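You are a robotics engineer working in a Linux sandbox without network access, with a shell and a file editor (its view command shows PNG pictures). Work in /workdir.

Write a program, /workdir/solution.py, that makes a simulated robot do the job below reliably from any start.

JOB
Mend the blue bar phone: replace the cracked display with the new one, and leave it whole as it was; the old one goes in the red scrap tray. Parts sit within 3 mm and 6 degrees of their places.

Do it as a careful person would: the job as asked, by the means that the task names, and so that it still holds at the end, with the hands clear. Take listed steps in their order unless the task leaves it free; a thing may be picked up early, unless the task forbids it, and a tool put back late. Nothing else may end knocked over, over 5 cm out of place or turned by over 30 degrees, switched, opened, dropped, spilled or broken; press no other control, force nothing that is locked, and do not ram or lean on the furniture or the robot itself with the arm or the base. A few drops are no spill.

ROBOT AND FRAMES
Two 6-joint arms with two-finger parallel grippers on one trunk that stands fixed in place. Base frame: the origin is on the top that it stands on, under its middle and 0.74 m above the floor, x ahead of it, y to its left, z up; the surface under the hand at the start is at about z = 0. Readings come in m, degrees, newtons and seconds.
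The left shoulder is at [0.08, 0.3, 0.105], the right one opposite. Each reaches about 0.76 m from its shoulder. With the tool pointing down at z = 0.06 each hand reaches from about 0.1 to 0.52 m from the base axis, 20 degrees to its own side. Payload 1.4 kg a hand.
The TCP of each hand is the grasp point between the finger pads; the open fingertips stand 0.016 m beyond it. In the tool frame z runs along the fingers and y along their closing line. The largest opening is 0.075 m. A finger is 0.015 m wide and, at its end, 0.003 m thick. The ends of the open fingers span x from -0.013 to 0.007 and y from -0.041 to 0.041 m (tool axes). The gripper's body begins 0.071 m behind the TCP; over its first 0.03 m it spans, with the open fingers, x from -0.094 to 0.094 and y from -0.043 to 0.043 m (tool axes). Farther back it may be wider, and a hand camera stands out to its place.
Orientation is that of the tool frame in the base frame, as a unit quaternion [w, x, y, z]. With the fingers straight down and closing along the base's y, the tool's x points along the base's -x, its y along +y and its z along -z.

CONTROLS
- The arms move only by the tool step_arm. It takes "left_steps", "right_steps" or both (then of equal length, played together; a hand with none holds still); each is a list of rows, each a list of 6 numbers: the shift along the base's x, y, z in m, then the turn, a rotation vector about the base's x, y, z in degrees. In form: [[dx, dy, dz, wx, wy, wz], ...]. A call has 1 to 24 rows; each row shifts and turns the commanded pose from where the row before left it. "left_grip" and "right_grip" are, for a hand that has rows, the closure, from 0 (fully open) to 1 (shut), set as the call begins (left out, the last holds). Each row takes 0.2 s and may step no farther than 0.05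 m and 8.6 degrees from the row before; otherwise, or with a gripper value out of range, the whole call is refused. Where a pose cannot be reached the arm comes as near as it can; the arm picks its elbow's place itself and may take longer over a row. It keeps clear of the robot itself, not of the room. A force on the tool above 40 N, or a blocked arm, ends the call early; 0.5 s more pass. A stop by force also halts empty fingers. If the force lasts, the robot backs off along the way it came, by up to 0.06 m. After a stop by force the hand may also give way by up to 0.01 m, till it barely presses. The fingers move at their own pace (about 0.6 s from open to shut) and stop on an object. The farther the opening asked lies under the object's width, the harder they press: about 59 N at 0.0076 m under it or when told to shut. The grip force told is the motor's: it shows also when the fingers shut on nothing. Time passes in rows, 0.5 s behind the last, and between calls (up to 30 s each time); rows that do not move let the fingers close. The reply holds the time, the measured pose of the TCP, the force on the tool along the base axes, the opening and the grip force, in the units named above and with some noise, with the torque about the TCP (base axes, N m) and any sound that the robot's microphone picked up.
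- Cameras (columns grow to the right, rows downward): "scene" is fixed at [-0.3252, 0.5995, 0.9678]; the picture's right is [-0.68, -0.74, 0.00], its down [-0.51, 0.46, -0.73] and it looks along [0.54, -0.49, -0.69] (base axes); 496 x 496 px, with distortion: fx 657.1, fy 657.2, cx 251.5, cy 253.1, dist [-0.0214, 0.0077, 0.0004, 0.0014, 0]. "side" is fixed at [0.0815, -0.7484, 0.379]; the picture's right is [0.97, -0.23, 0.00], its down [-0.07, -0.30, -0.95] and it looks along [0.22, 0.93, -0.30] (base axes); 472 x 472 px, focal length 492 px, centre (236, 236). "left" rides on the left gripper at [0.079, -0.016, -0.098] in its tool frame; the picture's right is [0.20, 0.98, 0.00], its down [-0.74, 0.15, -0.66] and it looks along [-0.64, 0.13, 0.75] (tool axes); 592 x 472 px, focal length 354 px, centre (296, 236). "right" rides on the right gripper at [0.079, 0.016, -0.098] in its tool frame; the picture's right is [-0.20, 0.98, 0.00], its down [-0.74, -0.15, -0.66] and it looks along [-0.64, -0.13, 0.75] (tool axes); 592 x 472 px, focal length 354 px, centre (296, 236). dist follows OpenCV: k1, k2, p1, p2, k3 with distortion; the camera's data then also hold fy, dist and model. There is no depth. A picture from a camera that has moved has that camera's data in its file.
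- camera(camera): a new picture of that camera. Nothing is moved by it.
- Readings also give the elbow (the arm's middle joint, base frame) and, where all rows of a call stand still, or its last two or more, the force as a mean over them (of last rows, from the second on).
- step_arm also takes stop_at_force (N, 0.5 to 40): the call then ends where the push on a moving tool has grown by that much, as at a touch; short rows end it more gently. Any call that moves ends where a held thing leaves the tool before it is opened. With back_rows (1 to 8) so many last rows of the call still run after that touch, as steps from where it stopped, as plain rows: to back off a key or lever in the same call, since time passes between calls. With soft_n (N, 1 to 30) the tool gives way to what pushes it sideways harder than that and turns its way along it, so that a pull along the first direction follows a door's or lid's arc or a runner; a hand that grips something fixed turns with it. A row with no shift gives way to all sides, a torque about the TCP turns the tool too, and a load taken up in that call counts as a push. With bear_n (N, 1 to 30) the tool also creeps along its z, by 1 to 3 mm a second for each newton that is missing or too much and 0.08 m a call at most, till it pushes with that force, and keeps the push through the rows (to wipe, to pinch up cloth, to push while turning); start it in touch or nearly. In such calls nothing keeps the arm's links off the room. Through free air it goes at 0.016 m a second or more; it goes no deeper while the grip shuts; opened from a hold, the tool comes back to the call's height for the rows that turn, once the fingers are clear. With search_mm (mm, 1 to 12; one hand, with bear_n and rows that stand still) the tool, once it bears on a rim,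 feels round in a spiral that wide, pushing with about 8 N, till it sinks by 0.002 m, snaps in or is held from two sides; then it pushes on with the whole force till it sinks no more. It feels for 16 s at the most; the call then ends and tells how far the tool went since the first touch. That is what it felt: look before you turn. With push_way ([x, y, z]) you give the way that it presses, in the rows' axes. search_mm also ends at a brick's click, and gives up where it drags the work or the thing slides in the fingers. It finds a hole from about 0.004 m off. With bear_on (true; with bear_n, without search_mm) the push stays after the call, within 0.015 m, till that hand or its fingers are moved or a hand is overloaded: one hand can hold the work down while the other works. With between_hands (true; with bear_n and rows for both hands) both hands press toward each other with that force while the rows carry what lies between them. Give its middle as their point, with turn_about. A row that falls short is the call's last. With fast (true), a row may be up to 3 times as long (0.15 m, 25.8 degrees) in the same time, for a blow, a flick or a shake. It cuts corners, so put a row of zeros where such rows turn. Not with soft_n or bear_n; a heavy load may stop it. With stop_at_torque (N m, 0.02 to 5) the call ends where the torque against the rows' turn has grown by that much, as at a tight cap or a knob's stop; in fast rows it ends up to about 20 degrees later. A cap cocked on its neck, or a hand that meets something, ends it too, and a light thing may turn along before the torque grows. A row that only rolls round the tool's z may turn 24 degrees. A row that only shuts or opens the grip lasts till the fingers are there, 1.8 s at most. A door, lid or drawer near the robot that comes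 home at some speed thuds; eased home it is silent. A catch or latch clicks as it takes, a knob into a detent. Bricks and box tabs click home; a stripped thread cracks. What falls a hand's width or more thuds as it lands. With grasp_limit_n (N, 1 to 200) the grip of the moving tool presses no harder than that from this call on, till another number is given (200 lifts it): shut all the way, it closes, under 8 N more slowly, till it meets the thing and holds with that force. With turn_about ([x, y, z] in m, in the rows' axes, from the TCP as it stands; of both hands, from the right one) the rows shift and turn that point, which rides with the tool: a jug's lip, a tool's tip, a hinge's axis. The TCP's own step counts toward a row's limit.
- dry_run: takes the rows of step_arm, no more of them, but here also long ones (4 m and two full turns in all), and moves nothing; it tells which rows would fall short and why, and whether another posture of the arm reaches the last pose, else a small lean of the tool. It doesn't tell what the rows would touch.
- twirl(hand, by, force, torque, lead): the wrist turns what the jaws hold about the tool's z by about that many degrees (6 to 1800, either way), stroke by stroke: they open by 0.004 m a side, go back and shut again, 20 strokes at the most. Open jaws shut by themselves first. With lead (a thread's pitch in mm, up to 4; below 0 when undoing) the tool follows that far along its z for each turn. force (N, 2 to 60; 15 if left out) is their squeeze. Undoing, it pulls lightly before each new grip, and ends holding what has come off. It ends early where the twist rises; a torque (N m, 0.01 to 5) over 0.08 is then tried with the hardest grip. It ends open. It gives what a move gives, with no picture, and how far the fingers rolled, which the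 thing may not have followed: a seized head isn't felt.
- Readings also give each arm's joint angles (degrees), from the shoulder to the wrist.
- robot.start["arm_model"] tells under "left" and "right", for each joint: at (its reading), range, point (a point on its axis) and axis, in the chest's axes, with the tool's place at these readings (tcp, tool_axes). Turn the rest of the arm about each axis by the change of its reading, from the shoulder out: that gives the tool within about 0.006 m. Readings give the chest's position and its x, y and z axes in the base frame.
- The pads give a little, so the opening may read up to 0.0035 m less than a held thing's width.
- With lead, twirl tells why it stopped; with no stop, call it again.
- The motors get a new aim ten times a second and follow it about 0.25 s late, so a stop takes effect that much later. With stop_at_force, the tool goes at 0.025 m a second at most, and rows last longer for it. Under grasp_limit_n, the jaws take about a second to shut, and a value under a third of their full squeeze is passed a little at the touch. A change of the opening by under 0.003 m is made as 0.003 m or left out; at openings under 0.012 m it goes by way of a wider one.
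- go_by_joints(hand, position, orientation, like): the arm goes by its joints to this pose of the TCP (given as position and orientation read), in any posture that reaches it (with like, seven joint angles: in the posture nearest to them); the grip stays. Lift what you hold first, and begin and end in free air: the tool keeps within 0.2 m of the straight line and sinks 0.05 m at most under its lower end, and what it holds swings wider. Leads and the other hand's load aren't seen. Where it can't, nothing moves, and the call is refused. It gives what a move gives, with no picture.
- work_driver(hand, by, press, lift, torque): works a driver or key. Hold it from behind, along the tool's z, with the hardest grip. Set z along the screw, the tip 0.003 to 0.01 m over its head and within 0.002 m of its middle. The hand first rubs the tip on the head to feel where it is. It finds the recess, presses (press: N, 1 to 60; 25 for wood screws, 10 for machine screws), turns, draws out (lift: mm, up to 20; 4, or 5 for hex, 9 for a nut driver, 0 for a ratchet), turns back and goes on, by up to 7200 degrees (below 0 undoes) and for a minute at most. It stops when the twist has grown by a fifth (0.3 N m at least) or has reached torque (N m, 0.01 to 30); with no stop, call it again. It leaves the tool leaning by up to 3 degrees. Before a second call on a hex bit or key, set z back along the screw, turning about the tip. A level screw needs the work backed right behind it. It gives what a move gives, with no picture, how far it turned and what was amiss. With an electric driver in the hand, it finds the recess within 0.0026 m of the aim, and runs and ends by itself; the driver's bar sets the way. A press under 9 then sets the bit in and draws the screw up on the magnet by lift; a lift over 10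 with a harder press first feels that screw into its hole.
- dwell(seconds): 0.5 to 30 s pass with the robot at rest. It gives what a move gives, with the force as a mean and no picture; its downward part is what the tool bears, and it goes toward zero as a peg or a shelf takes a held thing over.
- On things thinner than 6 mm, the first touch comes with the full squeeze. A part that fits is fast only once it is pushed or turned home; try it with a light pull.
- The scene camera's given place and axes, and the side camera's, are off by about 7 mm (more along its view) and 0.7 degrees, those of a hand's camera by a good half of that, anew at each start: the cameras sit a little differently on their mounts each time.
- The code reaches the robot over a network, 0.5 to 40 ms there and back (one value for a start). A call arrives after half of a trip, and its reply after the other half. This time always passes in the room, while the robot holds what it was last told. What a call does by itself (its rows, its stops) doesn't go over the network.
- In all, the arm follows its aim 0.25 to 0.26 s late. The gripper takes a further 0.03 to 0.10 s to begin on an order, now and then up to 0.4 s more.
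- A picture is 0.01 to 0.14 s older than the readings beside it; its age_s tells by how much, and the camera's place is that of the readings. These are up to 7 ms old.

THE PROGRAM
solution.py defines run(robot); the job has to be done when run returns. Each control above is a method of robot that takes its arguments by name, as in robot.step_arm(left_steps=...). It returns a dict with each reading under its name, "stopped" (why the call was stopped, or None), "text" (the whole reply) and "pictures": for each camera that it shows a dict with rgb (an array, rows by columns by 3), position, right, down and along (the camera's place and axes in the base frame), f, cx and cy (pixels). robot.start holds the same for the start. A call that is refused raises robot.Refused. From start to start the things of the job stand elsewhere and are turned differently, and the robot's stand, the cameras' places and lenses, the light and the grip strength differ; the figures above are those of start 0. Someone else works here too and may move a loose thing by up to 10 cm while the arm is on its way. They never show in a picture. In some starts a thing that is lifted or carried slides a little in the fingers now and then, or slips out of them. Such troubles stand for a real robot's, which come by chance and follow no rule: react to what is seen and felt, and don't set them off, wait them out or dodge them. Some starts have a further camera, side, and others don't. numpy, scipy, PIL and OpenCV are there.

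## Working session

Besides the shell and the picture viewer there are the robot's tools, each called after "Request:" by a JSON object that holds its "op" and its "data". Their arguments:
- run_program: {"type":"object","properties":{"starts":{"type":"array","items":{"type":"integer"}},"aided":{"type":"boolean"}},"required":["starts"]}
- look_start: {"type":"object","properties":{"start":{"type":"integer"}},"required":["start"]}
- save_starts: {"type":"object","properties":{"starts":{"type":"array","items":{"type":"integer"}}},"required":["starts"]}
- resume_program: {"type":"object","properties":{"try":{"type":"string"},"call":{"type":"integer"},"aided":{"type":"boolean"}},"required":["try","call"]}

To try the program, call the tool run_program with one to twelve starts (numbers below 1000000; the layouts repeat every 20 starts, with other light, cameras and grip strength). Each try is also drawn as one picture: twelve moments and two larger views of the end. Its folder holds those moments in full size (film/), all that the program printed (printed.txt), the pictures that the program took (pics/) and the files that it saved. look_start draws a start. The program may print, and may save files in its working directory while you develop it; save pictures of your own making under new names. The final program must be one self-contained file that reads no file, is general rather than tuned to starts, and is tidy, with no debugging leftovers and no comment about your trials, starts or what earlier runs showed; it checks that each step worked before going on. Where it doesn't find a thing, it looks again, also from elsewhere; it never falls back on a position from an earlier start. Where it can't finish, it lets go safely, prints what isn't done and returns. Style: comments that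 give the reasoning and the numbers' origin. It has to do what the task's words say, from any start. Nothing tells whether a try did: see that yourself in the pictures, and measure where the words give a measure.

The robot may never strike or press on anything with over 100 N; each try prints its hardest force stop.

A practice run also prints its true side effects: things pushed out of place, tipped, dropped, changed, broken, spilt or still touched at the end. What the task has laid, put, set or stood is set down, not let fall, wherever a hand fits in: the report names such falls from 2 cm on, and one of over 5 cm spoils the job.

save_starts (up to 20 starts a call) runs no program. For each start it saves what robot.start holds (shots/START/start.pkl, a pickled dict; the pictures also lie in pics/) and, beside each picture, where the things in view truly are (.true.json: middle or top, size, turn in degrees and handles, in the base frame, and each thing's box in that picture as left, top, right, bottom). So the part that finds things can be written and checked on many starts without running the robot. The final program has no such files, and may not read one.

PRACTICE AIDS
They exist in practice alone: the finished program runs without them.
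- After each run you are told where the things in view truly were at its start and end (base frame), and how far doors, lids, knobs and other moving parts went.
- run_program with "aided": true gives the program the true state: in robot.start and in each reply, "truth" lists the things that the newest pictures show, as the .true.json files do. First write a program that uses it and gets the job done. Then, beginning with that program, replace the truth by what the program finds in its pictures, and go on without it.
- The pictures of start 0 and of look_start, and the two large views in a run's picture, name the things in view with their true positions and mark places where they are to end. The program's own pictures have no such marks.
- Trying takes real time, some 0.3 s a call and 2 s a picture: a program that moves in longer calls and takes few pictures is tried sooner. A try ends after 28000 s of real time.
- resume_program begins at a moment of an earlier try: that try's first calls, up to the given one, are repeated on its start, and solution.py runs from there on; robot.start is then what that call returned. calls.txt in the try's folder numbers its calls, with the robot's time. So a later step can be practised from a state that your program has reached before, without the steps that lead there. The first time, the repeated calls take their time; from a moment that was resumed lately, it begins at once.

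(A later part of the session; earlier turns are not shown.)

View /tmp/m.png

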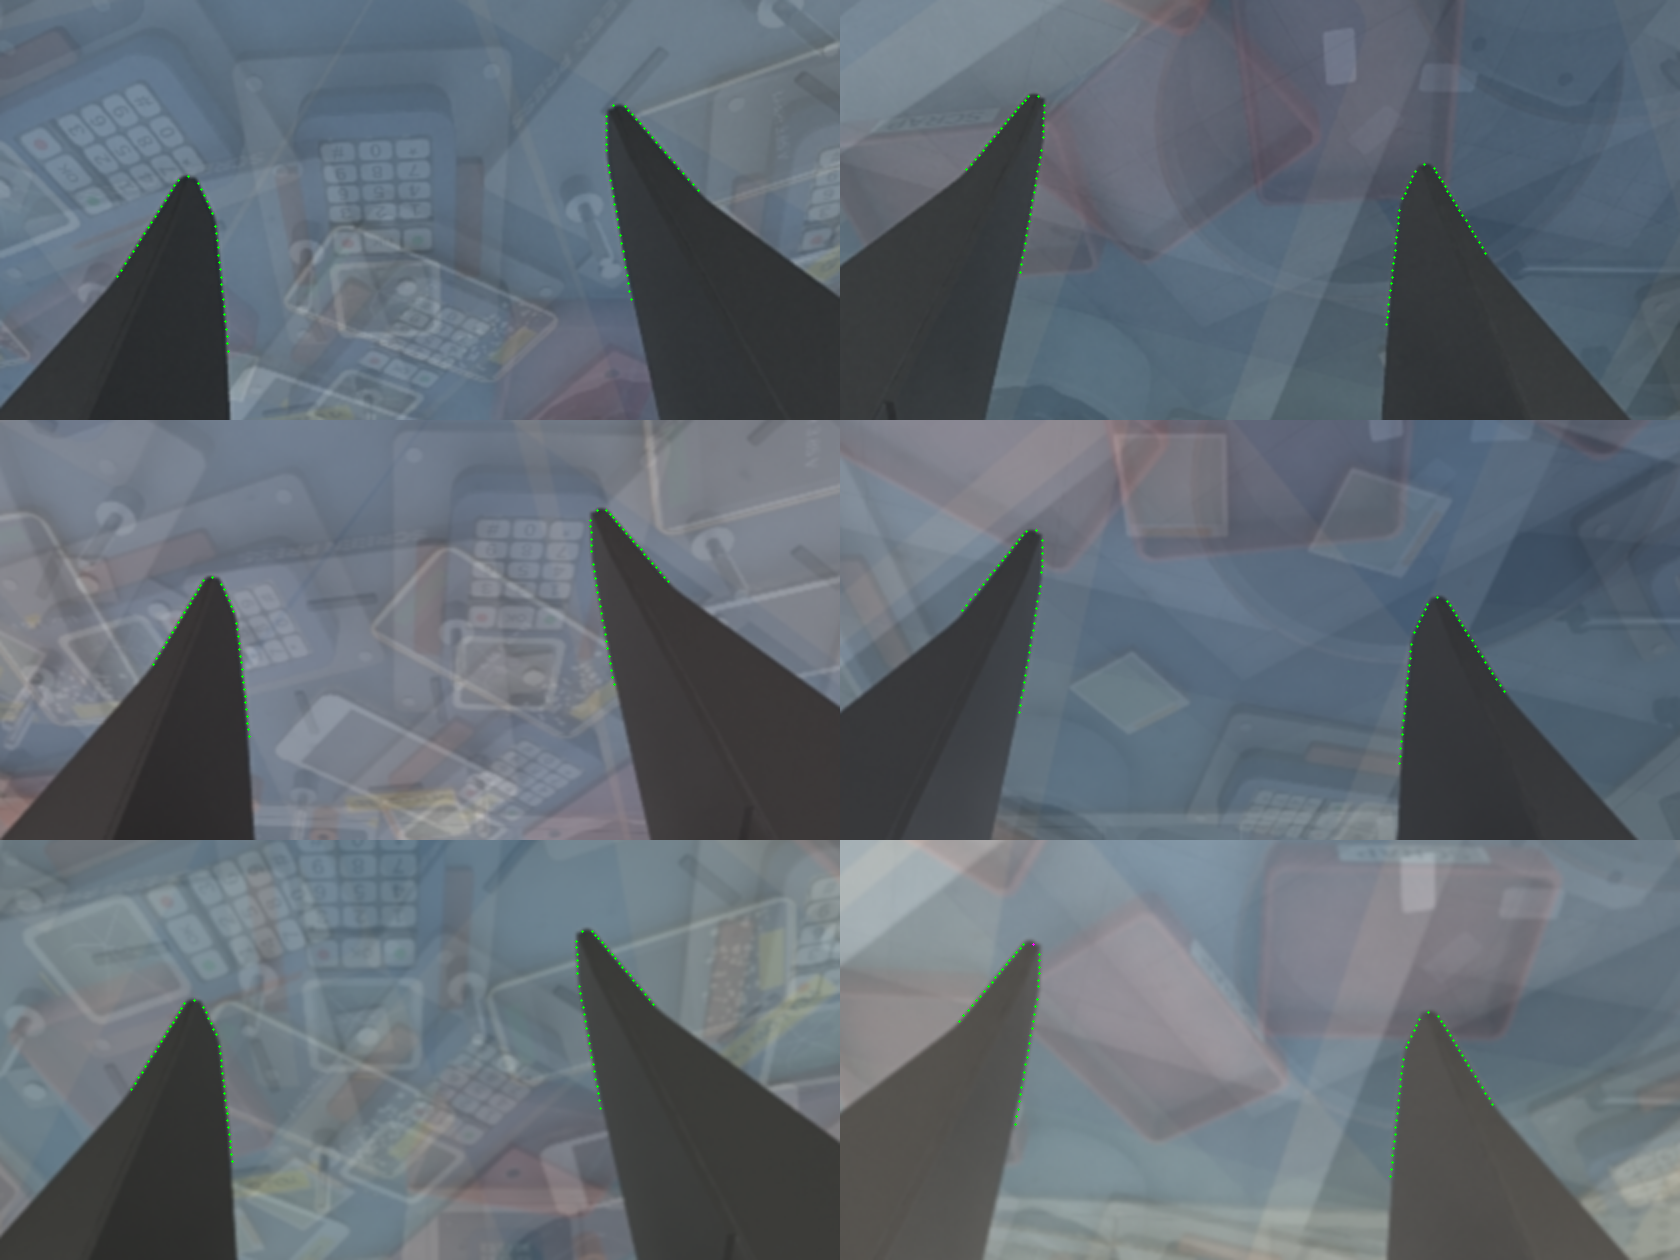

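```bash
cd /workdir/dev; ls -la . src; cat src/a_geom.py src/b_models.py
```

```text
.:
total 1160
drwxr-xr-x 3 agent agent    4096 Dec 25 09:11 .
drwxr-xr-x 7 agent agent    4096 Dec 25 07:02 ..
-rw-r--r-- 1 agent agent    5997 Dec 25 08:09 arm.py
-rw-r--r-- 1 agent agent    3379 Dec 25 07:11 b1.pkl
-rw-r--r-- 1 agent agent    2282 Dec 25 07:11 b1.py
-rw-r--r-- 1 agent agent    8798 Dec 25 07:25 b2.pkl
-rw-r--r-- 1 agent agent    4553 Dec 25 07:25 b2.py
-rw-r--r-- 1 agent agent    2422 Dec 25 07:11 ba.py
-rw-r--r-- 1 agent agent    1923 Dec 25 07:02 base.py
-rw-r--r-- 1 agent agent     681 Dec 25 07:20 dv.py
-rw-r--r-- 1 agent agent    2631 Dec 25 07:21 e1.py
-rw-r--r-- 1 agent agent    1101 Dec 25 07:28 e2.py
-rw-r--r-- 1 agent agent    1854 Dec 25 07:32 e3.py
-rw-r--r-- 1 agent agent    2051 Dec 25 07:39 e4.py
-rw-r--r-- 1 agent agent    3330 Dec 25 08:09 e5.py
-rw-r--r-- 1 agent agent     872 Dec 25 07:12 h1.py
-rw-r--r-- 1 agent agent     842 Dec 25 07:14 h2.py
-rw-r--r-- 1 agent agent    3671 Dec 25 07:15 h3.pkl
-rw-r--r-- 1 agent agent    3735 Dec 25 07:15 h3.py
-rw-r--r-- 1 agent agent    1717 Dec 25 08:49 k1.py
-rw-r--r-- 1 agent agent     593 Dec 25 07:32 l1.py
-rw-r--r-- 1 agent agent    2330 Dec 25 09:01 lib.py
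-rw-r--r-- 1 agent agent     687 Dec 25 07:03 mont.py
-rw-r--r-- 1 agent agent     395 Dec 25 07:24 r1.py
-rw-r--r-- 1 agent agent     963 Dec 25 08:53 s1.py
drwxr-xr-x 2 agent agent    4096 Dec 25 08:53 src
-rw-r--r-- 1 agent agent     723 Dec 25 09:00 t1.py
-rw-r--r-- 1 agent agent 1022115 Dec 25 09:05 t2.pkl
-rw-r--r-- 1 agent agent     998 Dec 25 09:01 t2.py
-rw-r--r-- 1 agent agent     541 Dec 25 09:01 t2s.py
-rw-r--r-- 1 agent agent     668 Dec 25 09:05 t3.py
-rw-r--r-- 1 agent agent    1598 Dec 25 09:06 t4.py
-rw-r--r-- 1 agent agent     996 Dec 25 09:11 t5.py
-rw-r--r-- 1 agent agent    1328 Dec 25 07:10 util.py
-rw-r--r-- 1 agent agent    6845 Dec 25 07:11 vis.py

src:
total 36
drwxr-xr-x 2 agent agent 4096 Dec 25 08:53 .
drwxr-xr-x 3 agent agent 4096 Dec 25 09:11 ..
-rw-r--r-- 1 agent agent 3362 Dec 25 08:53 a_geom.py
-rw-r--r-- 1 agent agent 4304 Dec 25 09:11 b_models.py
-rw-r--r-- 1 agent agent 7773 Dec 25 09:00 c_vision.py
-rw-r--r-- 1 agent agent 6869 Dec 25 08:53 d_arm.py
"""Replace the cracked display of the blue bar phone.

The phone is a stack: rear housing (fast in its holder), display, steel frame (which carries the keys and the
earpiece) and front cover. So cover and frame are laid on the table, the cracked display goes into the scrap
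tray, the new one into its seat, and frame and cover are pressed back on until they snap.

The arms are soft and their readings are off by millimetres and degrees, while the parts fit to half a millimetre.
So every grasp and every fit is steered by the hand's own camera: edge models of the things are fitted to its
pictures, which tells where they are relative to the fingers and to each other.

Lengths are in mm, angles in degrees, forces in N. A pose is a 4 x 4 matrix, in the base frame unless said otherwise.
"""
import itertools

import cv2
import numpy as np
from numpy.linalg import inv, norm
from scipy import fft
from scipy.spatial.transform import Rotation


class Failure(Exception):
    """A step that could not be done, however it was tried."""


# ---------------------------------------------------------------- geometry

def pose(x=0., y=0., z=0., yaw=0., pitch=0.):
    T = np.eye(4)
    T[:3, :3] = Rotation.from_euler('yz', [pitch, yaw], degrees=True).as_matrix()
    T[:3, 3] = x, y, z
    return T


def plus(T, step):
    """T shifted by step[:3] and turned about its own origin by the rotation vector step[3:]."""
    X = T.copy()
    X[:3, 3] += step[:3]
    X[:3, :3] = cv2.Rodrigues(np.radians(step[3:]))[0] @ T[:3, :3]
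    return X


def minus(A, B):
    """The step that takes B to A."""
    return np.r_[A[:3, 3] - B[:3, 3], Rotation.from_matrix(A[:3, :3] @ B[:3, :3].T).as_rotvec(degrees=True)]


def twist(step):
    return plus(np.eye(4), step)


def offset(A, B):
    """The step that takes B to A, along the axes of B."""
    return minus(inv(B) @ A, np.eye(4))


def at_height(T, z):
    return pose(z=z - T[2, 3]) @ T


def apply(T, points):
    return np.asarray(points, float) @ T[:3, :3].T + T[:3, 3]


def unit(v):
    return v / (norm(v, axis=-1, keepdims=True) + 1e-12)


def wrap(angle):
    return (angle + 180) % 360 - 180


def bearing(v):
    return np.degrees(np.arctan2(v[1], v[0]))


def apart(A, B):
    """Distance of two poses as seen from above."""
    return norm(A[:2, 3] - B[:2, 3])


def outside(box, points):
    """Signed distance from a rounded box (middle x, middle y, length, width, corner radius), seen from above."""
    x, y, length, width, radius = box
    d = abs(points[..., :2] - [x, y]) - [length / 2 - radius, width / 2 - radius]
    return norm(np.maximum(d, 0), axis=-1) + np.minimum(d.max(-1), 0) - radius


def outline(box, spacing=1.6):
    """Points round a rounded box, and the outward normal at each."""
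    x, y, length, width, radius = box
    a, b = length / 2 - radius, width / 2 - radius
    middles = lambda n: (np.arange(n) + .5) / max(n, 1)
    long, short = (2 * middles(round(2 * half / spacing)) - 1 for half in (a, b))
    arc = middles(max(1, round(np.pi / 2 * radius / spacing))) * np.pi / 2
    half = ([(a, b * t, 1, 0) for t in short] + [(a, b, np.cos(t), np.sin(t)) for t in arc]
            + [(a * t, b, 0, 1) for t in long] + [(-a, b, -np.sin(t), np.cos(t)) for t in arc])
    both = np.r_[half, np.negative(half)]
    return both[:, :2] + radius * both[:, 2:] + [x, y], both[:, 2:]


# ---------------------------------------------------------------- what the things look like

# How the inside of an outline differs from what lies round it, as weights on red, green and blue. Shiny things
# and edges against an unknown ground may differ either way.
ANY, LIGHT, DARK = (0, 0, 0), (.33, .34, .33), (-.33, -.34, -.33)
RED, BLUE, GREEN, TINTED = (1, 0, -1), (-1, 0, 1), (-.5, 1, -.5), (-.5, 0, -.5)
# The foot of a wall shows only on the side that faces the camera; a top edge in one colour only on the far side.
ALL, NEAR, FAR = 0, 1, -1


class Model:
    """Edges (box, height, contrast, side) to look for, and solids (box, bottom, top, holes...) that hide things.

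    The origin lies under the middle of the thing, x points to the phone's display end.
    """

    def __init__(self, top, edges, solids):
        rows = []
        for box, z, contrast, side in edges:
            rows += [(*p, z, *n, 0, *contrast, side) for p, n in zip(*outline(box))]
        self.points, self.normals, self.contrast, side = np.split(np.array(rows, float), [3, 6, 9], axis=1)
        self.tangents, self.side = np.cross([0, 0, 1], self.normals), side[:, 0]
        self.top, self.solids, self.box = top, solids, solids[0][0]

    def hides(self, points, eye):
        """Which points lie behind this thing, or within a millimetre of its silhouette, as seen from eye."""
        hidden = np.zeros(len(points), bool)
        for box, bottom, top, *holes in self.solids:
            for z in np.linspace(bottom, top, 4):
                rise = z - points[:, 2]
                crossing = points + (eye - points) * (rise / (eye[2] - points[:, 2]))[:, None]
                margin = np.clip(rise - 1, -.2, 1)
                inside = outside(box, crossing) < margin
                for hole in holes:
                    inside &= outside(hole, crossing) > -margin
                hidden |= inside & (rise > .3)
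        return hidden


def disc(x, y, diameter):
    return x, y, diameter, diameter, diameter / 2


# All sizes were measured by triangulation, from hand-camera pictures of the parts taken from many sides.
PLATE, HOUSING = (0, 0, 149, 99.65, 5.9), (0, 0, 126, 55.7, 10.1)
RAILS = [(0, y, 59.9, 11.1, 2.7) for y in (-34.8, 34.8)]
RIM_OUT, RIM_IN = (24, 0, 47.4, 43.75, 1), (24, 0, 44.9, 41, .5)      # the low white rim round the display's seat
HOLDER = Model(
    8.5,
    [(PLATE, 7.6, ANY, ALL), (HOUSING, 8.8, DARK, NEAR), ((0, 0, 122.8, 52.6, 8.6), 16.3, GREEN, ALL),
     (RIM_OUT, 17.6, LIGHT, FAR), (RIM_IN, 17.6, DARK, NEAR)]
    + [(disc(x, y, 5.9), 9.2, LIGHT, ALL) for x in (-66.2, 66.2) for y in (-42.2, 42.2)]
    + [(rail, z, RED, side) for rail in RAILS for z, side in ((13.2, FAR), (8.6, NEAR))]
    + [(disc(-50.2 + 10.41 * i, y, 6.1), 16.2, LIGHT, ALL) for i in range(5) for y in (-13.6, 0, 13.6)],
    [(PLATE, 0, 7.6), (HOUSING, 8, 16.2)] + [(rail, 8, 13.2) for rail in RAILS])

PANEL = (0, 0, 43.9, 39.6, .5)
GLASS, STRIP = (2.3, 0, 35.9, 36.1, .5), (-19.35, 0, 3.5, 27.1, .5)   # the orange strip marks the keypad end
DISPLAY = Model(5.3, [(PANEL, 5.3, LIGHT, ALL), (GLASS, 5.3, TINTED, ALL), (STRIP, 5.3, RED, ALL)], [(PANEL, 0, 5.3)])

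STEEL, WINDOW = (0, 0, 118.6, 51.35, 6.3), (25.6, 0, 35.2, 35.9, 1)
KEYS = ([(-48.48 + 9.03 * i, y, 7.68, 11.71, 2.55) for i in range(4) for y in (-13.08, 0, 13.08)]
        + [(-7, -13.57, 10.6, 10.7, 2.55), (-7, 13.57, 10.6, 10.7, 2.55), (-7, 0, 11.7, 13.65, 2.55)])
FRAME = Model(
    6.35,
    [(STEEL, 6.35, ANY, ALL), (WINDOW, 6.35, ANY, NEAR), ((51.4, 0, 4.3, 15.7, 1.5), 11, RED, ALL),
     (disc(-6.6, -13.6, 4.46), 12.9, RED, ALL), (disc(-6.6, 13.6, 4.46), 12.9, GREEN, ALL)]
    + [(key, 12.9, LIGHT, FAR) for key in KEYS],
    [(STEEL, 0, 6.35, WINDOW), ((-27, 0, 52, 38, 2), 6.35, 12.9), ((51.4, 0, 9, 19, 2), 6.35, 11)])

SHELL, KEY_WINDOW, LENS = (0, 0, 126, 56.1, 10.7), (-26.9, 0, 53.7, 39.3, 3), (25.96, 0, 37.9, 38, 3.3)
COVER = Model(12.4, [(SHELL, 12.4, ANY, FAR), (SHELL, 0, BLUE, NEAR), ((25.96, 0, 44.5, 44.6, 5.5), 12.7, RED, ALL),
               (LENS, 12.7, DARK, ALL), (KEY_WINDOW, 12.4, RED, NEAR)], [(SHELL, 0, 12.4, KEY_WINDOW, LENS)])

BIN, BIN_IN = (0, 0, 100, 75, 6), (0, 0, 94, 69, 3)
TRAY = Model(20, [(BIN, 20, RED, FAR), (BIN, 0, RED, NEAR), (BIN_IN, 20, ANY, FAR)], [(BIN, 0, 20, BIN_IN)])
```

```bash
cd /workdir/dev; cat src/c_vision.py src/d_arm.py
```

```text
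# ---------------------------------------------------------------- pictures

def camera_pose(data):
    T = pose(*np.multiply(data['position'], 1000))
    T[:3, :3] = Rotation.from_matrix(np.transpose([data['right'], data['down'], data['along']])).as_matrix()
    return T


class Picture:
    """A picture with the pose of its camera. Edge sets are arrays of rows (point, tangent, contrast)."""

    def __init__(self, data, camera, arm=None):
        self.camera, self.arm = camera, arm
        self.rgb = cv2.GaussianBlur(data['rgb'].astype(np.float32), (0, 0), .7)
        self.focal = np.array([data['f'], data.get('fy', data['f'])])
        self.centre = np.array([data['cx'], data['cy']])
        self.mask = np.zeros(self.rgb.shape[:2], np.uint8)

    def project(self, points):
        P = apply(inv(self.camera), points)
        return P[..., :2] / np.maximum(P[..., 2:], 1) * self.focal + self.centre

    def sample(self, pixels):
        return cv2.remap(self.rgb, pixels.astype(np.float32), None, cv2.INTER_CUBIC, borderMode=cv2.BORDER_REPLICATE)

    def shows(self, pixels):
        inside = ((pixels > 3) & (pixels < np.subtract(self.mask.shape[::-1], 4))).all(-1)
        index = np.where(inside[..., None], pixels, 0).round().astype(int)
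        return inside & (self.mask[index[..., 1], index[..., 0]] == 0)

    def in_view(self, parts, T, screens=()):
        """The edges of parts (model, pose on T) that this picture should show, in the frame of T.

        They hide each other, and screens (model, pose) hide them too.
        """
        eye, edges = self.camera[:3, 3], []
        screens = [*screens, *((model, T @ local) for model, local in parts)]
        for model, local in parts:
            facing = (unit(apply(inv(T @ local), eye) - model.points) * model.normals).sum(1)
            keep = np.select([model.side == NEAR, model.side == FAR], [facing > .15, facing < -.02], True)
            edges.append(np.c_[apply(local, model.points), model.tangents @ local[:3, :3].T, model.contrast][keep])
        edges = np.concatenate(edges)
        edges = edges[self.shows(self.project(apply(T, edges[:, :3])))]
        for model, X in screens:
            edges = edges[~model.hides(apply(inv(X) @ T, edges[:, :3]), apply(inv(X), eye))]
        return edges

    def trace(self, edges, T, reach):
        """Look across each edge, reach pixels to both sides, for the best step of the expected contrast.

        Returns where it lies, the direction across it, and a weight that is 0 where there is none.
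        """
        pixels = self.project(apply(T, edges[:, :3]))
        along = unit(self.project(apply(T, edges[:, :3] + .1 * edges[:, 3:6])) - pixels)
        across = np.c_[-along[:, 1], along[:, 0]]
        s = np.arange(-reach - 1.5, reach + 1.6, .5)
        lines = pixels[:, None] + s[:, None] * across[:, None]
        profile = sum(self.sample(lines + k * along[:, None]) for k in (-1, 0, 1)) / 3
        step, mean, s = profile[:, :-4] - profile[:, 4:], (profile[:, :-4] + profile[:, 4:]) / 2, s[3:-3]
        # Steps count relative to the brightness (kept off zero), so that light and colour cast do not matter.
        level, contrast = mean.mean(2) + 25, edges[:, None, 6:]
        size = np.where(contrast.any(2), (step / (mean + 15) * contrast).sum(2) * level, norm(step, axis=2) / 3 ** .5)
        before, here, after, strength = size[:, :-2], size[:, 1:-1], size[:, 2:], (size / level)[:, 1:-1]
        peak = (here >= before) & (here > after) & (strength > .035)        # above the grain
        merit = peak * np.sqrt(np.clip(strength, 0, .3)) * np.exp(-(s / reach) ** 2)
        best = np.arange(len(edges)), merit.argmax(1)
        a, b, c = before[best], here[best], after[best]
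        shift = s[best[1]] + .5 * np.clip((a - c) / (2 * (a - 2 * b + c) - 1e-9), -.5, .5)
        return pixels + shift[:, None] * across, across, peak[best] * np.clip(strength[best] / .15, 0, 1)

    def fit(self, edges, prior, spread, start=None, reaches=(7, 5, 4, 3, 2.5, 2, 2)):
        """Move a pose until its edges lie on those of the picture; spread is the covariance of the prior pose.

        Returns the pose and the share of the edges that were found within a pixel.
        """
        T, firmness = prior if start is None else start, inv(spread)
        if len(edges) < 25:
            return T, 0.
        for reach in reaches:
            found, across, weight = self.trace(edges, T, reach)
            for _ in range(3):
                C = inv(self.camera) @ T
                P = apply(C, edges[:, :3])
                miss = ((self.project(apply(T, edges[:, :3])) - found) * across).sum(1)
                slope = across * self.focal / P[:, 2:]
                slope = np.c_[slope, -(slope * P[:, :2]).sum(1) / P[:, 2]] @ C[:3, :3]
                J = np.c_[slope, np.radians(np.cross(edges[:, :3], slope))]
                # Wrong matches fade out, ever more strictly as the reach shrinks.
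                w = weight / (1 + (miss / (.22 * reach)) ** 2) ** 2 / (.3 * reach) ** 2
                T = T @ twist(-np.linalg.solve(J.T * w @ J + firmness, J.T * w @ miss + firmness @ offset(T, prior)))
        return T, np.mean((weight > 0) & (abs(miss) < 1))

    def from_above(self, middle, cells, cell):
        """The level plane through middle, seen from above: the points, where they lie in the picture, and the
        change of the logarithmic colours from cell to cell along x and y."""
        steps = (np.arange(cells) - cells // 2) * cell
        points = middle + np.dstack([*np.meshgrid(steps, steps, indexing='ij'), np.zeros((cells, cells))])
        pixels = self.project(points)
        colours = cv2.GaussianBlur(np.log(np.maximum(self.sample(pixels), 0) + 20), (0, 0), .6)
        return points, pixels, np.gradient(colours, axis=(0, 1))

    def likely_poses(self, model, z, middle, radius, count):
        """The level poses at height z, within radius of middle, at which the model's top best matches the picture.

        The directions of the edges are correlated, in the view from above, with those of the model at each turn.
        """
        cell, half = 1.5, norm(model.box[2:4]) / 2
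        top = abs(model.points[:, 2] - model.top) < 2.5
        cells = fft.next_fast_len(int(2 * (radius + half) / cell))
        points, pixels, (dx, dy) = self.from_above(np.r_[middle[:2], z + model.top], cells, cell)
        # Doubling the angle makes both senses of an edge alike; dividing by the strength makes faint ones count.
        tensor = np.dstack([(dx * dx - dy * dy).mean(2), 2 * (dx * dy).mean(2), (dx * dx + dy * dy).mean(2)])
        tensor = cv2.GaussianBlur(tensor, (0, 0), 1)
        field = (tensor[..., 0] + 1j * tensor[..., 1]) / (tensor[..., 2] + .03 ** 2) * self.shows(pixels)
        spectrum = fft.fft2(field.astype(np.complex64))
        best, turns = np.zeros((cells, cells), np.float32), np.zeros((cells, cells))
        for yaw in np.arange(0, 360, 360 / round(2 * np.pi * half / 4.5)):    # 4.5 mm steps at the corners
            turn, template = pose(yaw=yaw), np.zeros((cells, cells), np.complex64)
            index = (apply(turn, model.points[top])[:, :2] / cell).round().astype(int)
            np.add.at(template, tuple(index.T), (apply(turn, model.normals[top]) @ [1, 1j, 0]) ** 2)
            match = fft.ifft2(spectrum * fft.fft2(template).conj()).real / top.sum()
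            turns[match > best] = yaw
            best = np.maximum(best, match)
        best *= (best == cv2.dilate(best, np.ones((15, 15)))) & (norm(points[..., :2] - middle[:2], axis=2) < radius)
        order = np.unravel_index(np.argsort(-best, axis=None)[:count], best.shape)
        return [(pose(*points[i, j, :2], z, turns[i, j]),best[i,j]) for i, j in zip(*order) if best[i, j] > .1]


# ---------------------------------------------------------------- the arms

DOWN = pose(pitch=180)      # fingers down, closing along y, the camera behind them and looking ahead
TIP = 16                    # the fingertips stand this far beyond the TCP
WIDE = 75                   # the largest opening
# The outline of a finger as its camera sees it: tool frame, y counted outward from the gripping face.
FINGER = np.array([[5, 7.63, -10.56], [5.6, 2.47, 15.98], [4.58, 0, 16.09], [-5.55, 0, 15.93], [-23.92, 0, -4.1]])
FINGER_ROOT = np.array([[-50, 0, -45], [-20, 30, -70], [12, 60, -50], [12, 42, -42]])
BODY_ROW = 420              # from this row of a hand's picture on, the gripper's body is in the way


class Arm:
    """One arm with its hand and camera. `pose` is where the tool truly is, as far as the pictures have shown."""

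    def __init__(self, robot, side):
        self.robot, self.side = robot, side
        self.take(robot.start)
        self.command = self.read.copy()
        self.error, self.levelled = np.zeros(6), False      # true pose less reading; has a picture shown it yet?
        self.mount = inv(self.read) @ camera_pose(robot.start['pictures'][side])
        self.sounds = ''
        model, chest = robot.start['arm_model'][side], np.multiply(robot.start['chest position'], 1000)
        real = np.any(model['axis'], axis=1)                # the list of seven has one joint that is not there
        self.axes, self.pivots = unit(np.array(model['axis'])[real]), np.array(model['point'])[real] * 1000 + chest
        self.angles, self.ranges = np.array(model['at'])[real], np.array(model['range'])[real]
        self.tool = pose(*(np.multiply(model['tcp'], 1000) + chest))
        self.tool[:3, :3] = np.transpose(model['tool_axes'])

    @property
    def pose(self):
        return plus(self.read, self.error)

    def take(self, reply):
        self.read = pose(*np.multiply(reply[self.side + '_position'], 1000))
        self.read[:3, :3] = Rotation.from_quat(np.roll(reply[self.side + '_orientation'], -1)).as_matrix()
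        self.force = np.array(reply[self.side + '_contact_force'])
        self.width = reply[self.side + '_grip_width'] * 1000

    def heading(self, T):
        """The bearing of a tool pose from the arm's foot, and how far the wrist is rolled from that bearing."""
        out = bearing(T[:3, 3] - self.pivots[0])
        return out, wrap(bearing(T[:3, 1]) - 90 - out)

    def slack(self, T):
        """Degrees that the joints have left to their limits at this tool pose; below 0 if it is out of reach."""
        out, roll = self.heading(T)
        q = np.array([out, 20, 90, 70, 90, -roll])          # elbow up, as the arms stand
        for _ in range(12):
            X, axes, pivots = np.eye(4), [], []
            for axis, pivot, angle in zip(self.axes, self.pivots, q - self.angles):
                axes.append(X[:3, :3] @ axis)
                pivots.append(apply(X, pivot))
                turn = twist(np.r_[0, 0, 0, axis * angle])
                turn[:3, 3] = pivot - apply(turn, pivot)
                X = X @ turn
            X = X @ self.tool
            miss = minus(T, X)
            if abs(miss).max() < .3:
                return min((q - self.ranges[:, 0]).min(), (self.ranges[:, 1] - q).min())
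            J = np.c_[np.radians(np.cross(axes, X[:3, 3] - pivots)), axes]
            q = q + np.clip(np.linalg.solve(J @ J.T + 1e-3 * np.eye(6), J @ miss), -25, 25)
        return -1

    def rows(self, poses):
        """The rows that lead the command through these poses, and where they leave it.

        The robot rounds each row to 0.1 mm; rounding here first keeps the command known.
        """
        rows, command = [], self.command
        for T in poses:
            row = minus(T, command).round(1)
            command = plus(command, row)
            rows.append((row / [1000, 1000, 1000, 1, 1, 1]).tolist())
        return rows, command

    def play(self, poses, **options):
        """Lead the command through these poses, 0.2 s each. False if the arm was stopped or fell short."""
        for first in range(0, len(poses), 24):
            rows, self.command = self.rows(poses[first:first + 24])
            reply = self.robot.step_arm(**{self.side + '_steps': rows}, **options)
            self.take(reply)
            self.sounds += ' '.join(line for line in reply['text'].splitlines() if line.startswith('heard'))
            if reply['stopped'] or 'short by' in reply['text']:
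                self.command = self.read.copy()             # the robot goes on from about where it is
                return False
        return True

    def line(self, A, B, pace):
        """Poses from A to B, pace mm or 6 degrees apart. The wrist cannot roll through its back, so it may have to
        take the long way round."""
        spin = sum(self.heading(B)) - sum(self.heading(A))
        rest = minus(plus(B, [0, 0, 0, 0, 0, -spin]), A)
        n = int(max(norm(rest[:3]) / pace, (abs(spin) + norm(rest[3:])) / 6)) + 1
        return [plus(plus(A, rest * t), [0, 0, 0, 0, 0, spin * t]) for t in np.arange(1, n + 1) / n]

    def path(self, stops, pace):
        poses = [self.command]
        for T in stops:
            poses += self.line(poses[-1], plus(T, -self.error), pace)
        return poses[1:]

    def move(self, *stops, pace=25):
        poses = self.path(stops, pace)
        return self.play(poses + poses[-1:])

    def shift(self, step, pace):
        """Move the command by a step, wherever the arm itself has got to."""
        poses = self.line(self.command, plus(self.command, step), pace)
        return self.play(poses + poses[-1:])

    def settle(self, size=1.):
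        """Friction leaves the tool up to 2.5 mm from its command; a dying shake of all joints brings it within 0.5."""
        out = unit(np.r_[(self.command[:3, 3] - self.pivots[0])[:2], 0])
        way = np.r_[1.2 * out + .8 * np.cross([0, 0, 1], out) + [0, 0, 1], 0, 0, 0] * size
        return self.play([plus(self.command, way * a) for a in (3.2, -2.5, 1.9, -1.4, 1, -.6, .3, 0, 0)])

    def grip(self, opening, force=200):
        return self.play([self.command] * 5, grasp_limit_n=force, **{self.side + '_grip': 1 - opening / WIDE})

    def fingers(self, shape):
        return [(shape + [0, self.width / 2, 0]) * [1, side, 1] for side in (1, -1)]

    def photo(self):
        """A new picture of the hand's camera, with the gripper masked out."""
        picture = Picture(self.robot.camera(camera=self.side)['pictures'][self.side], self.pose @ self.mount, self)
        for finger in self.fingers(np.r_[FINGER, FINGER_ROOT]):
            cv2.fillPoly(picture.mask, [picture.project(apply(self.pose, finger)).round().astype(np.int32)], 1)
        picture.mask[BODY_ROW:] = 1
        picture.mask = cv2.dilate(picture.mask, np.ones((7, 7), np.uint8))
        return picture
```

```bash
cd /workdir/dev; cat lib.py t5.py s1.py
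```

```text
import pickle,glob,sys,os,time
from PIL import Image
for f in('a_geom','b_models','c_vision','d_arm'): exec(open(f'/workdir/dev/src/{f}.py').read())
np.set_printoptions(suppress=True,linewidth=200,precision=1)
def survey(s):
    D=pickle.load(open(glob.glob(f'/workdir/runs/01[56]_start{s}/S.pkl')[0],'rb')); T={}
    for d in D:
        d['pic']['rgb']=cv2.imdecode(d['pic']['rgb'],1)
        for t in [t for t in d['truth'] if 'centre' in t]: T[t['name']]=pose(t['centre'][0]*1e3,t['centre'][1]*1e3,t['foot_top_z'][0]*1e3,t['yaw']+90)
    return D,T
class FA(Arm):
    def __init__(s,d): s.d=d; s.read=d['read']; s.error=d.get('error',np.zeros(6)); s.mount=d['mount']; s.width=d['width']; s.side=d['side']; s.robot=s
    def camera(s,camera): return dict(pictures={camera:s.d['pic']})
def pic(d): return FA(d).photo() if 'read' in d else Picture(d['pic'],camera_pose(d['pic']))
def draw(p,sets,s=3,box=None,pad=25):
    uvs=[p.project(apply(T,e[:,:3])) for e,T in sets]; A=np.concatenate(uvs)
    l,t,r,b=box or np.r_[np.maximum(A.min(0)-pad,0),A.max(0)+pad].astype(int)
    im=cv2.resize(p.rgb[t:b,l:r].clip(0,255).astype(np.uint8),None,fx=s,fy=s,interpolation=cv2.INTER_CUBIC)
    for (e,T),uv in zip(sets,uvs):
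        f,a,w=p.trace(e,T,2); m=((uv-f)*a).sum(1)
        for (u,v),ok in zip(uv,(w>0)&(abs(m)<1)): cv2.circle(im,(int((u-l+.5)*s),int((v-t+.5)*s)),1,(0,255,0) if ok else (255,0,255),-1)
    return im
def mont(ims,cols,f='/tmp/m.png',size=None,labels=None):
    if size: ims=[cv2.resize(i,None,fx=size/max(i.shape),fy=size/max(i.shape),interpolation=cv2.INTER_AREA) for i in ims]
    h=max(i.shape[0] for i in ims); w=max(i.shape[1] for i in ims); M=np.zeros((h*((len(ims)+cols-1)//cols),w*cols,3),np.uint8)
    for k,i in enumerate(ims):
        M[k//cols*h:k//cols*h+i.shape[0],k%cols*w:k%cols*w+i.shape[1]]=i
        if labels: cv2.putText(M,str(labels[k]),(k%cols*w+3,k//cols*h+14),0,.5,(255,255,0))
    Image.fromarray(M).save(f)
def spread(p,T,own,hand=(6,3.5)):
    R=T[:3,:3].T; r=T[:3,3]-p.camera[:3,3]; J=np.zeros((6,6)); J[:3,:3]=R; J[3:,3:]=R; J[:3,3:]=R@np.radians(np.cross(np.eye(3),r)).T
    return J@np.diag(np.repeat(hand,3)**2.)@J.T+np.diag(np.square(own))
STARTS=[0,1,2,3,4,5,7,8,11,15,16,17,18]
I=np.eye(4)
WHOLE=[(HOLDER,I),(DISPLAY,pose(24,0,16.3)),(FRAME,pose(z=16.3)),(COVER,pose(z=16.1))]
exec(open('lib.py').read())
def finger_edges(arm,contrast):
    rows=[]
    for side,f in zip((1,-1),arm.fingers(FINGER)):
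        for a,b in zip(f,f[1:]):
            n=int(norm(b-a)/1.5); rows+=[(*(a+(b-a)*t),*unit(b-a)*side,*contrast) for t in np.arange(1,n+1)/(n+1)]
    return np.array(rows)
ims=[]
for s in STARTS:
  D,T=survey(s)
  for side in('right','left'):
    ds=[d for d in D if d['side']==side]; out=''
    for contrast,sub in((DARK,ds),(DARK,ds[::2]),(DARK,ds[1::2]),(ANY,ds)):
        a=FA(ds[0]); p=Picture(dict(ds[0]['pic'],rgb=np.mean([d['pic']['rgb'] for d in sub],0)),a.mount); e=finger_edges(a,contrast)
        F,sc=max((p.fit(e,I,np.diag([4,4,5,.2,.2,.2])**2,twist(np.r_[a.mount[:3,:3]@d,0,0,0])) for d in itertools.product((-4,0,4),(-4,0,4),(-8,0,8))),key=lambda r:r[1])
        out+=' %.2f %s'%(sc,offset(inv(F)@a.mount,a.mount)[:3])
        if sub is ds and contrast is DARK and s<3: ims.append(draw(p,[(e,F)],2,(100,120,520,330)))
    print(s,side[0],out)
mont(ims,2)
import pickle
def run(robot):
    D=[]; arms=[Arm(robot,s) for s in('right','left')]
    park=lambda a,s:a.move(pose(190,s*400,145,s*35)@DOWN)
    for a,s in zip(arms,(-1,1)): a.move(pose(200,s*300,145)@DOWN); park(a,s)
    r=robot.camera(camera='scene'); D.append(dict(side='scene',pic=r['pictures']['scene'],truth=r['truth']))
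    for a,s in zip(arms,(-1,1)):
        for x,y,yaw in[(170,410,100),(190,400,45),(200,290,0),(200,230,-45),(250,120,-10),(220,150,-80),(210,130,-135)]:
            ok=a.move(pose(x,s*y,145,s*yaw)@DOWN); e=minus(a.read,a.command)
            if not ok or norm(e)>5: print(a.side,x,y,ok,e.round(1))
            r=robot.camera(camera=a.side); D.append(dict(side=a.side,pic=r['pictures'][a.side],read=a.read.copy(),width=a.width,truth=r['truth'],mount=a.mount))
        a.move(pose(200,s*290,145)@DOWN); park(a,s)
    for d in D: d['pic']=dict(d['pic'],rgb=cv2.imencode('.png',d['pic']['rgb'])[1])
    pickle.dump(D,open('S.pkl','wb'))
```

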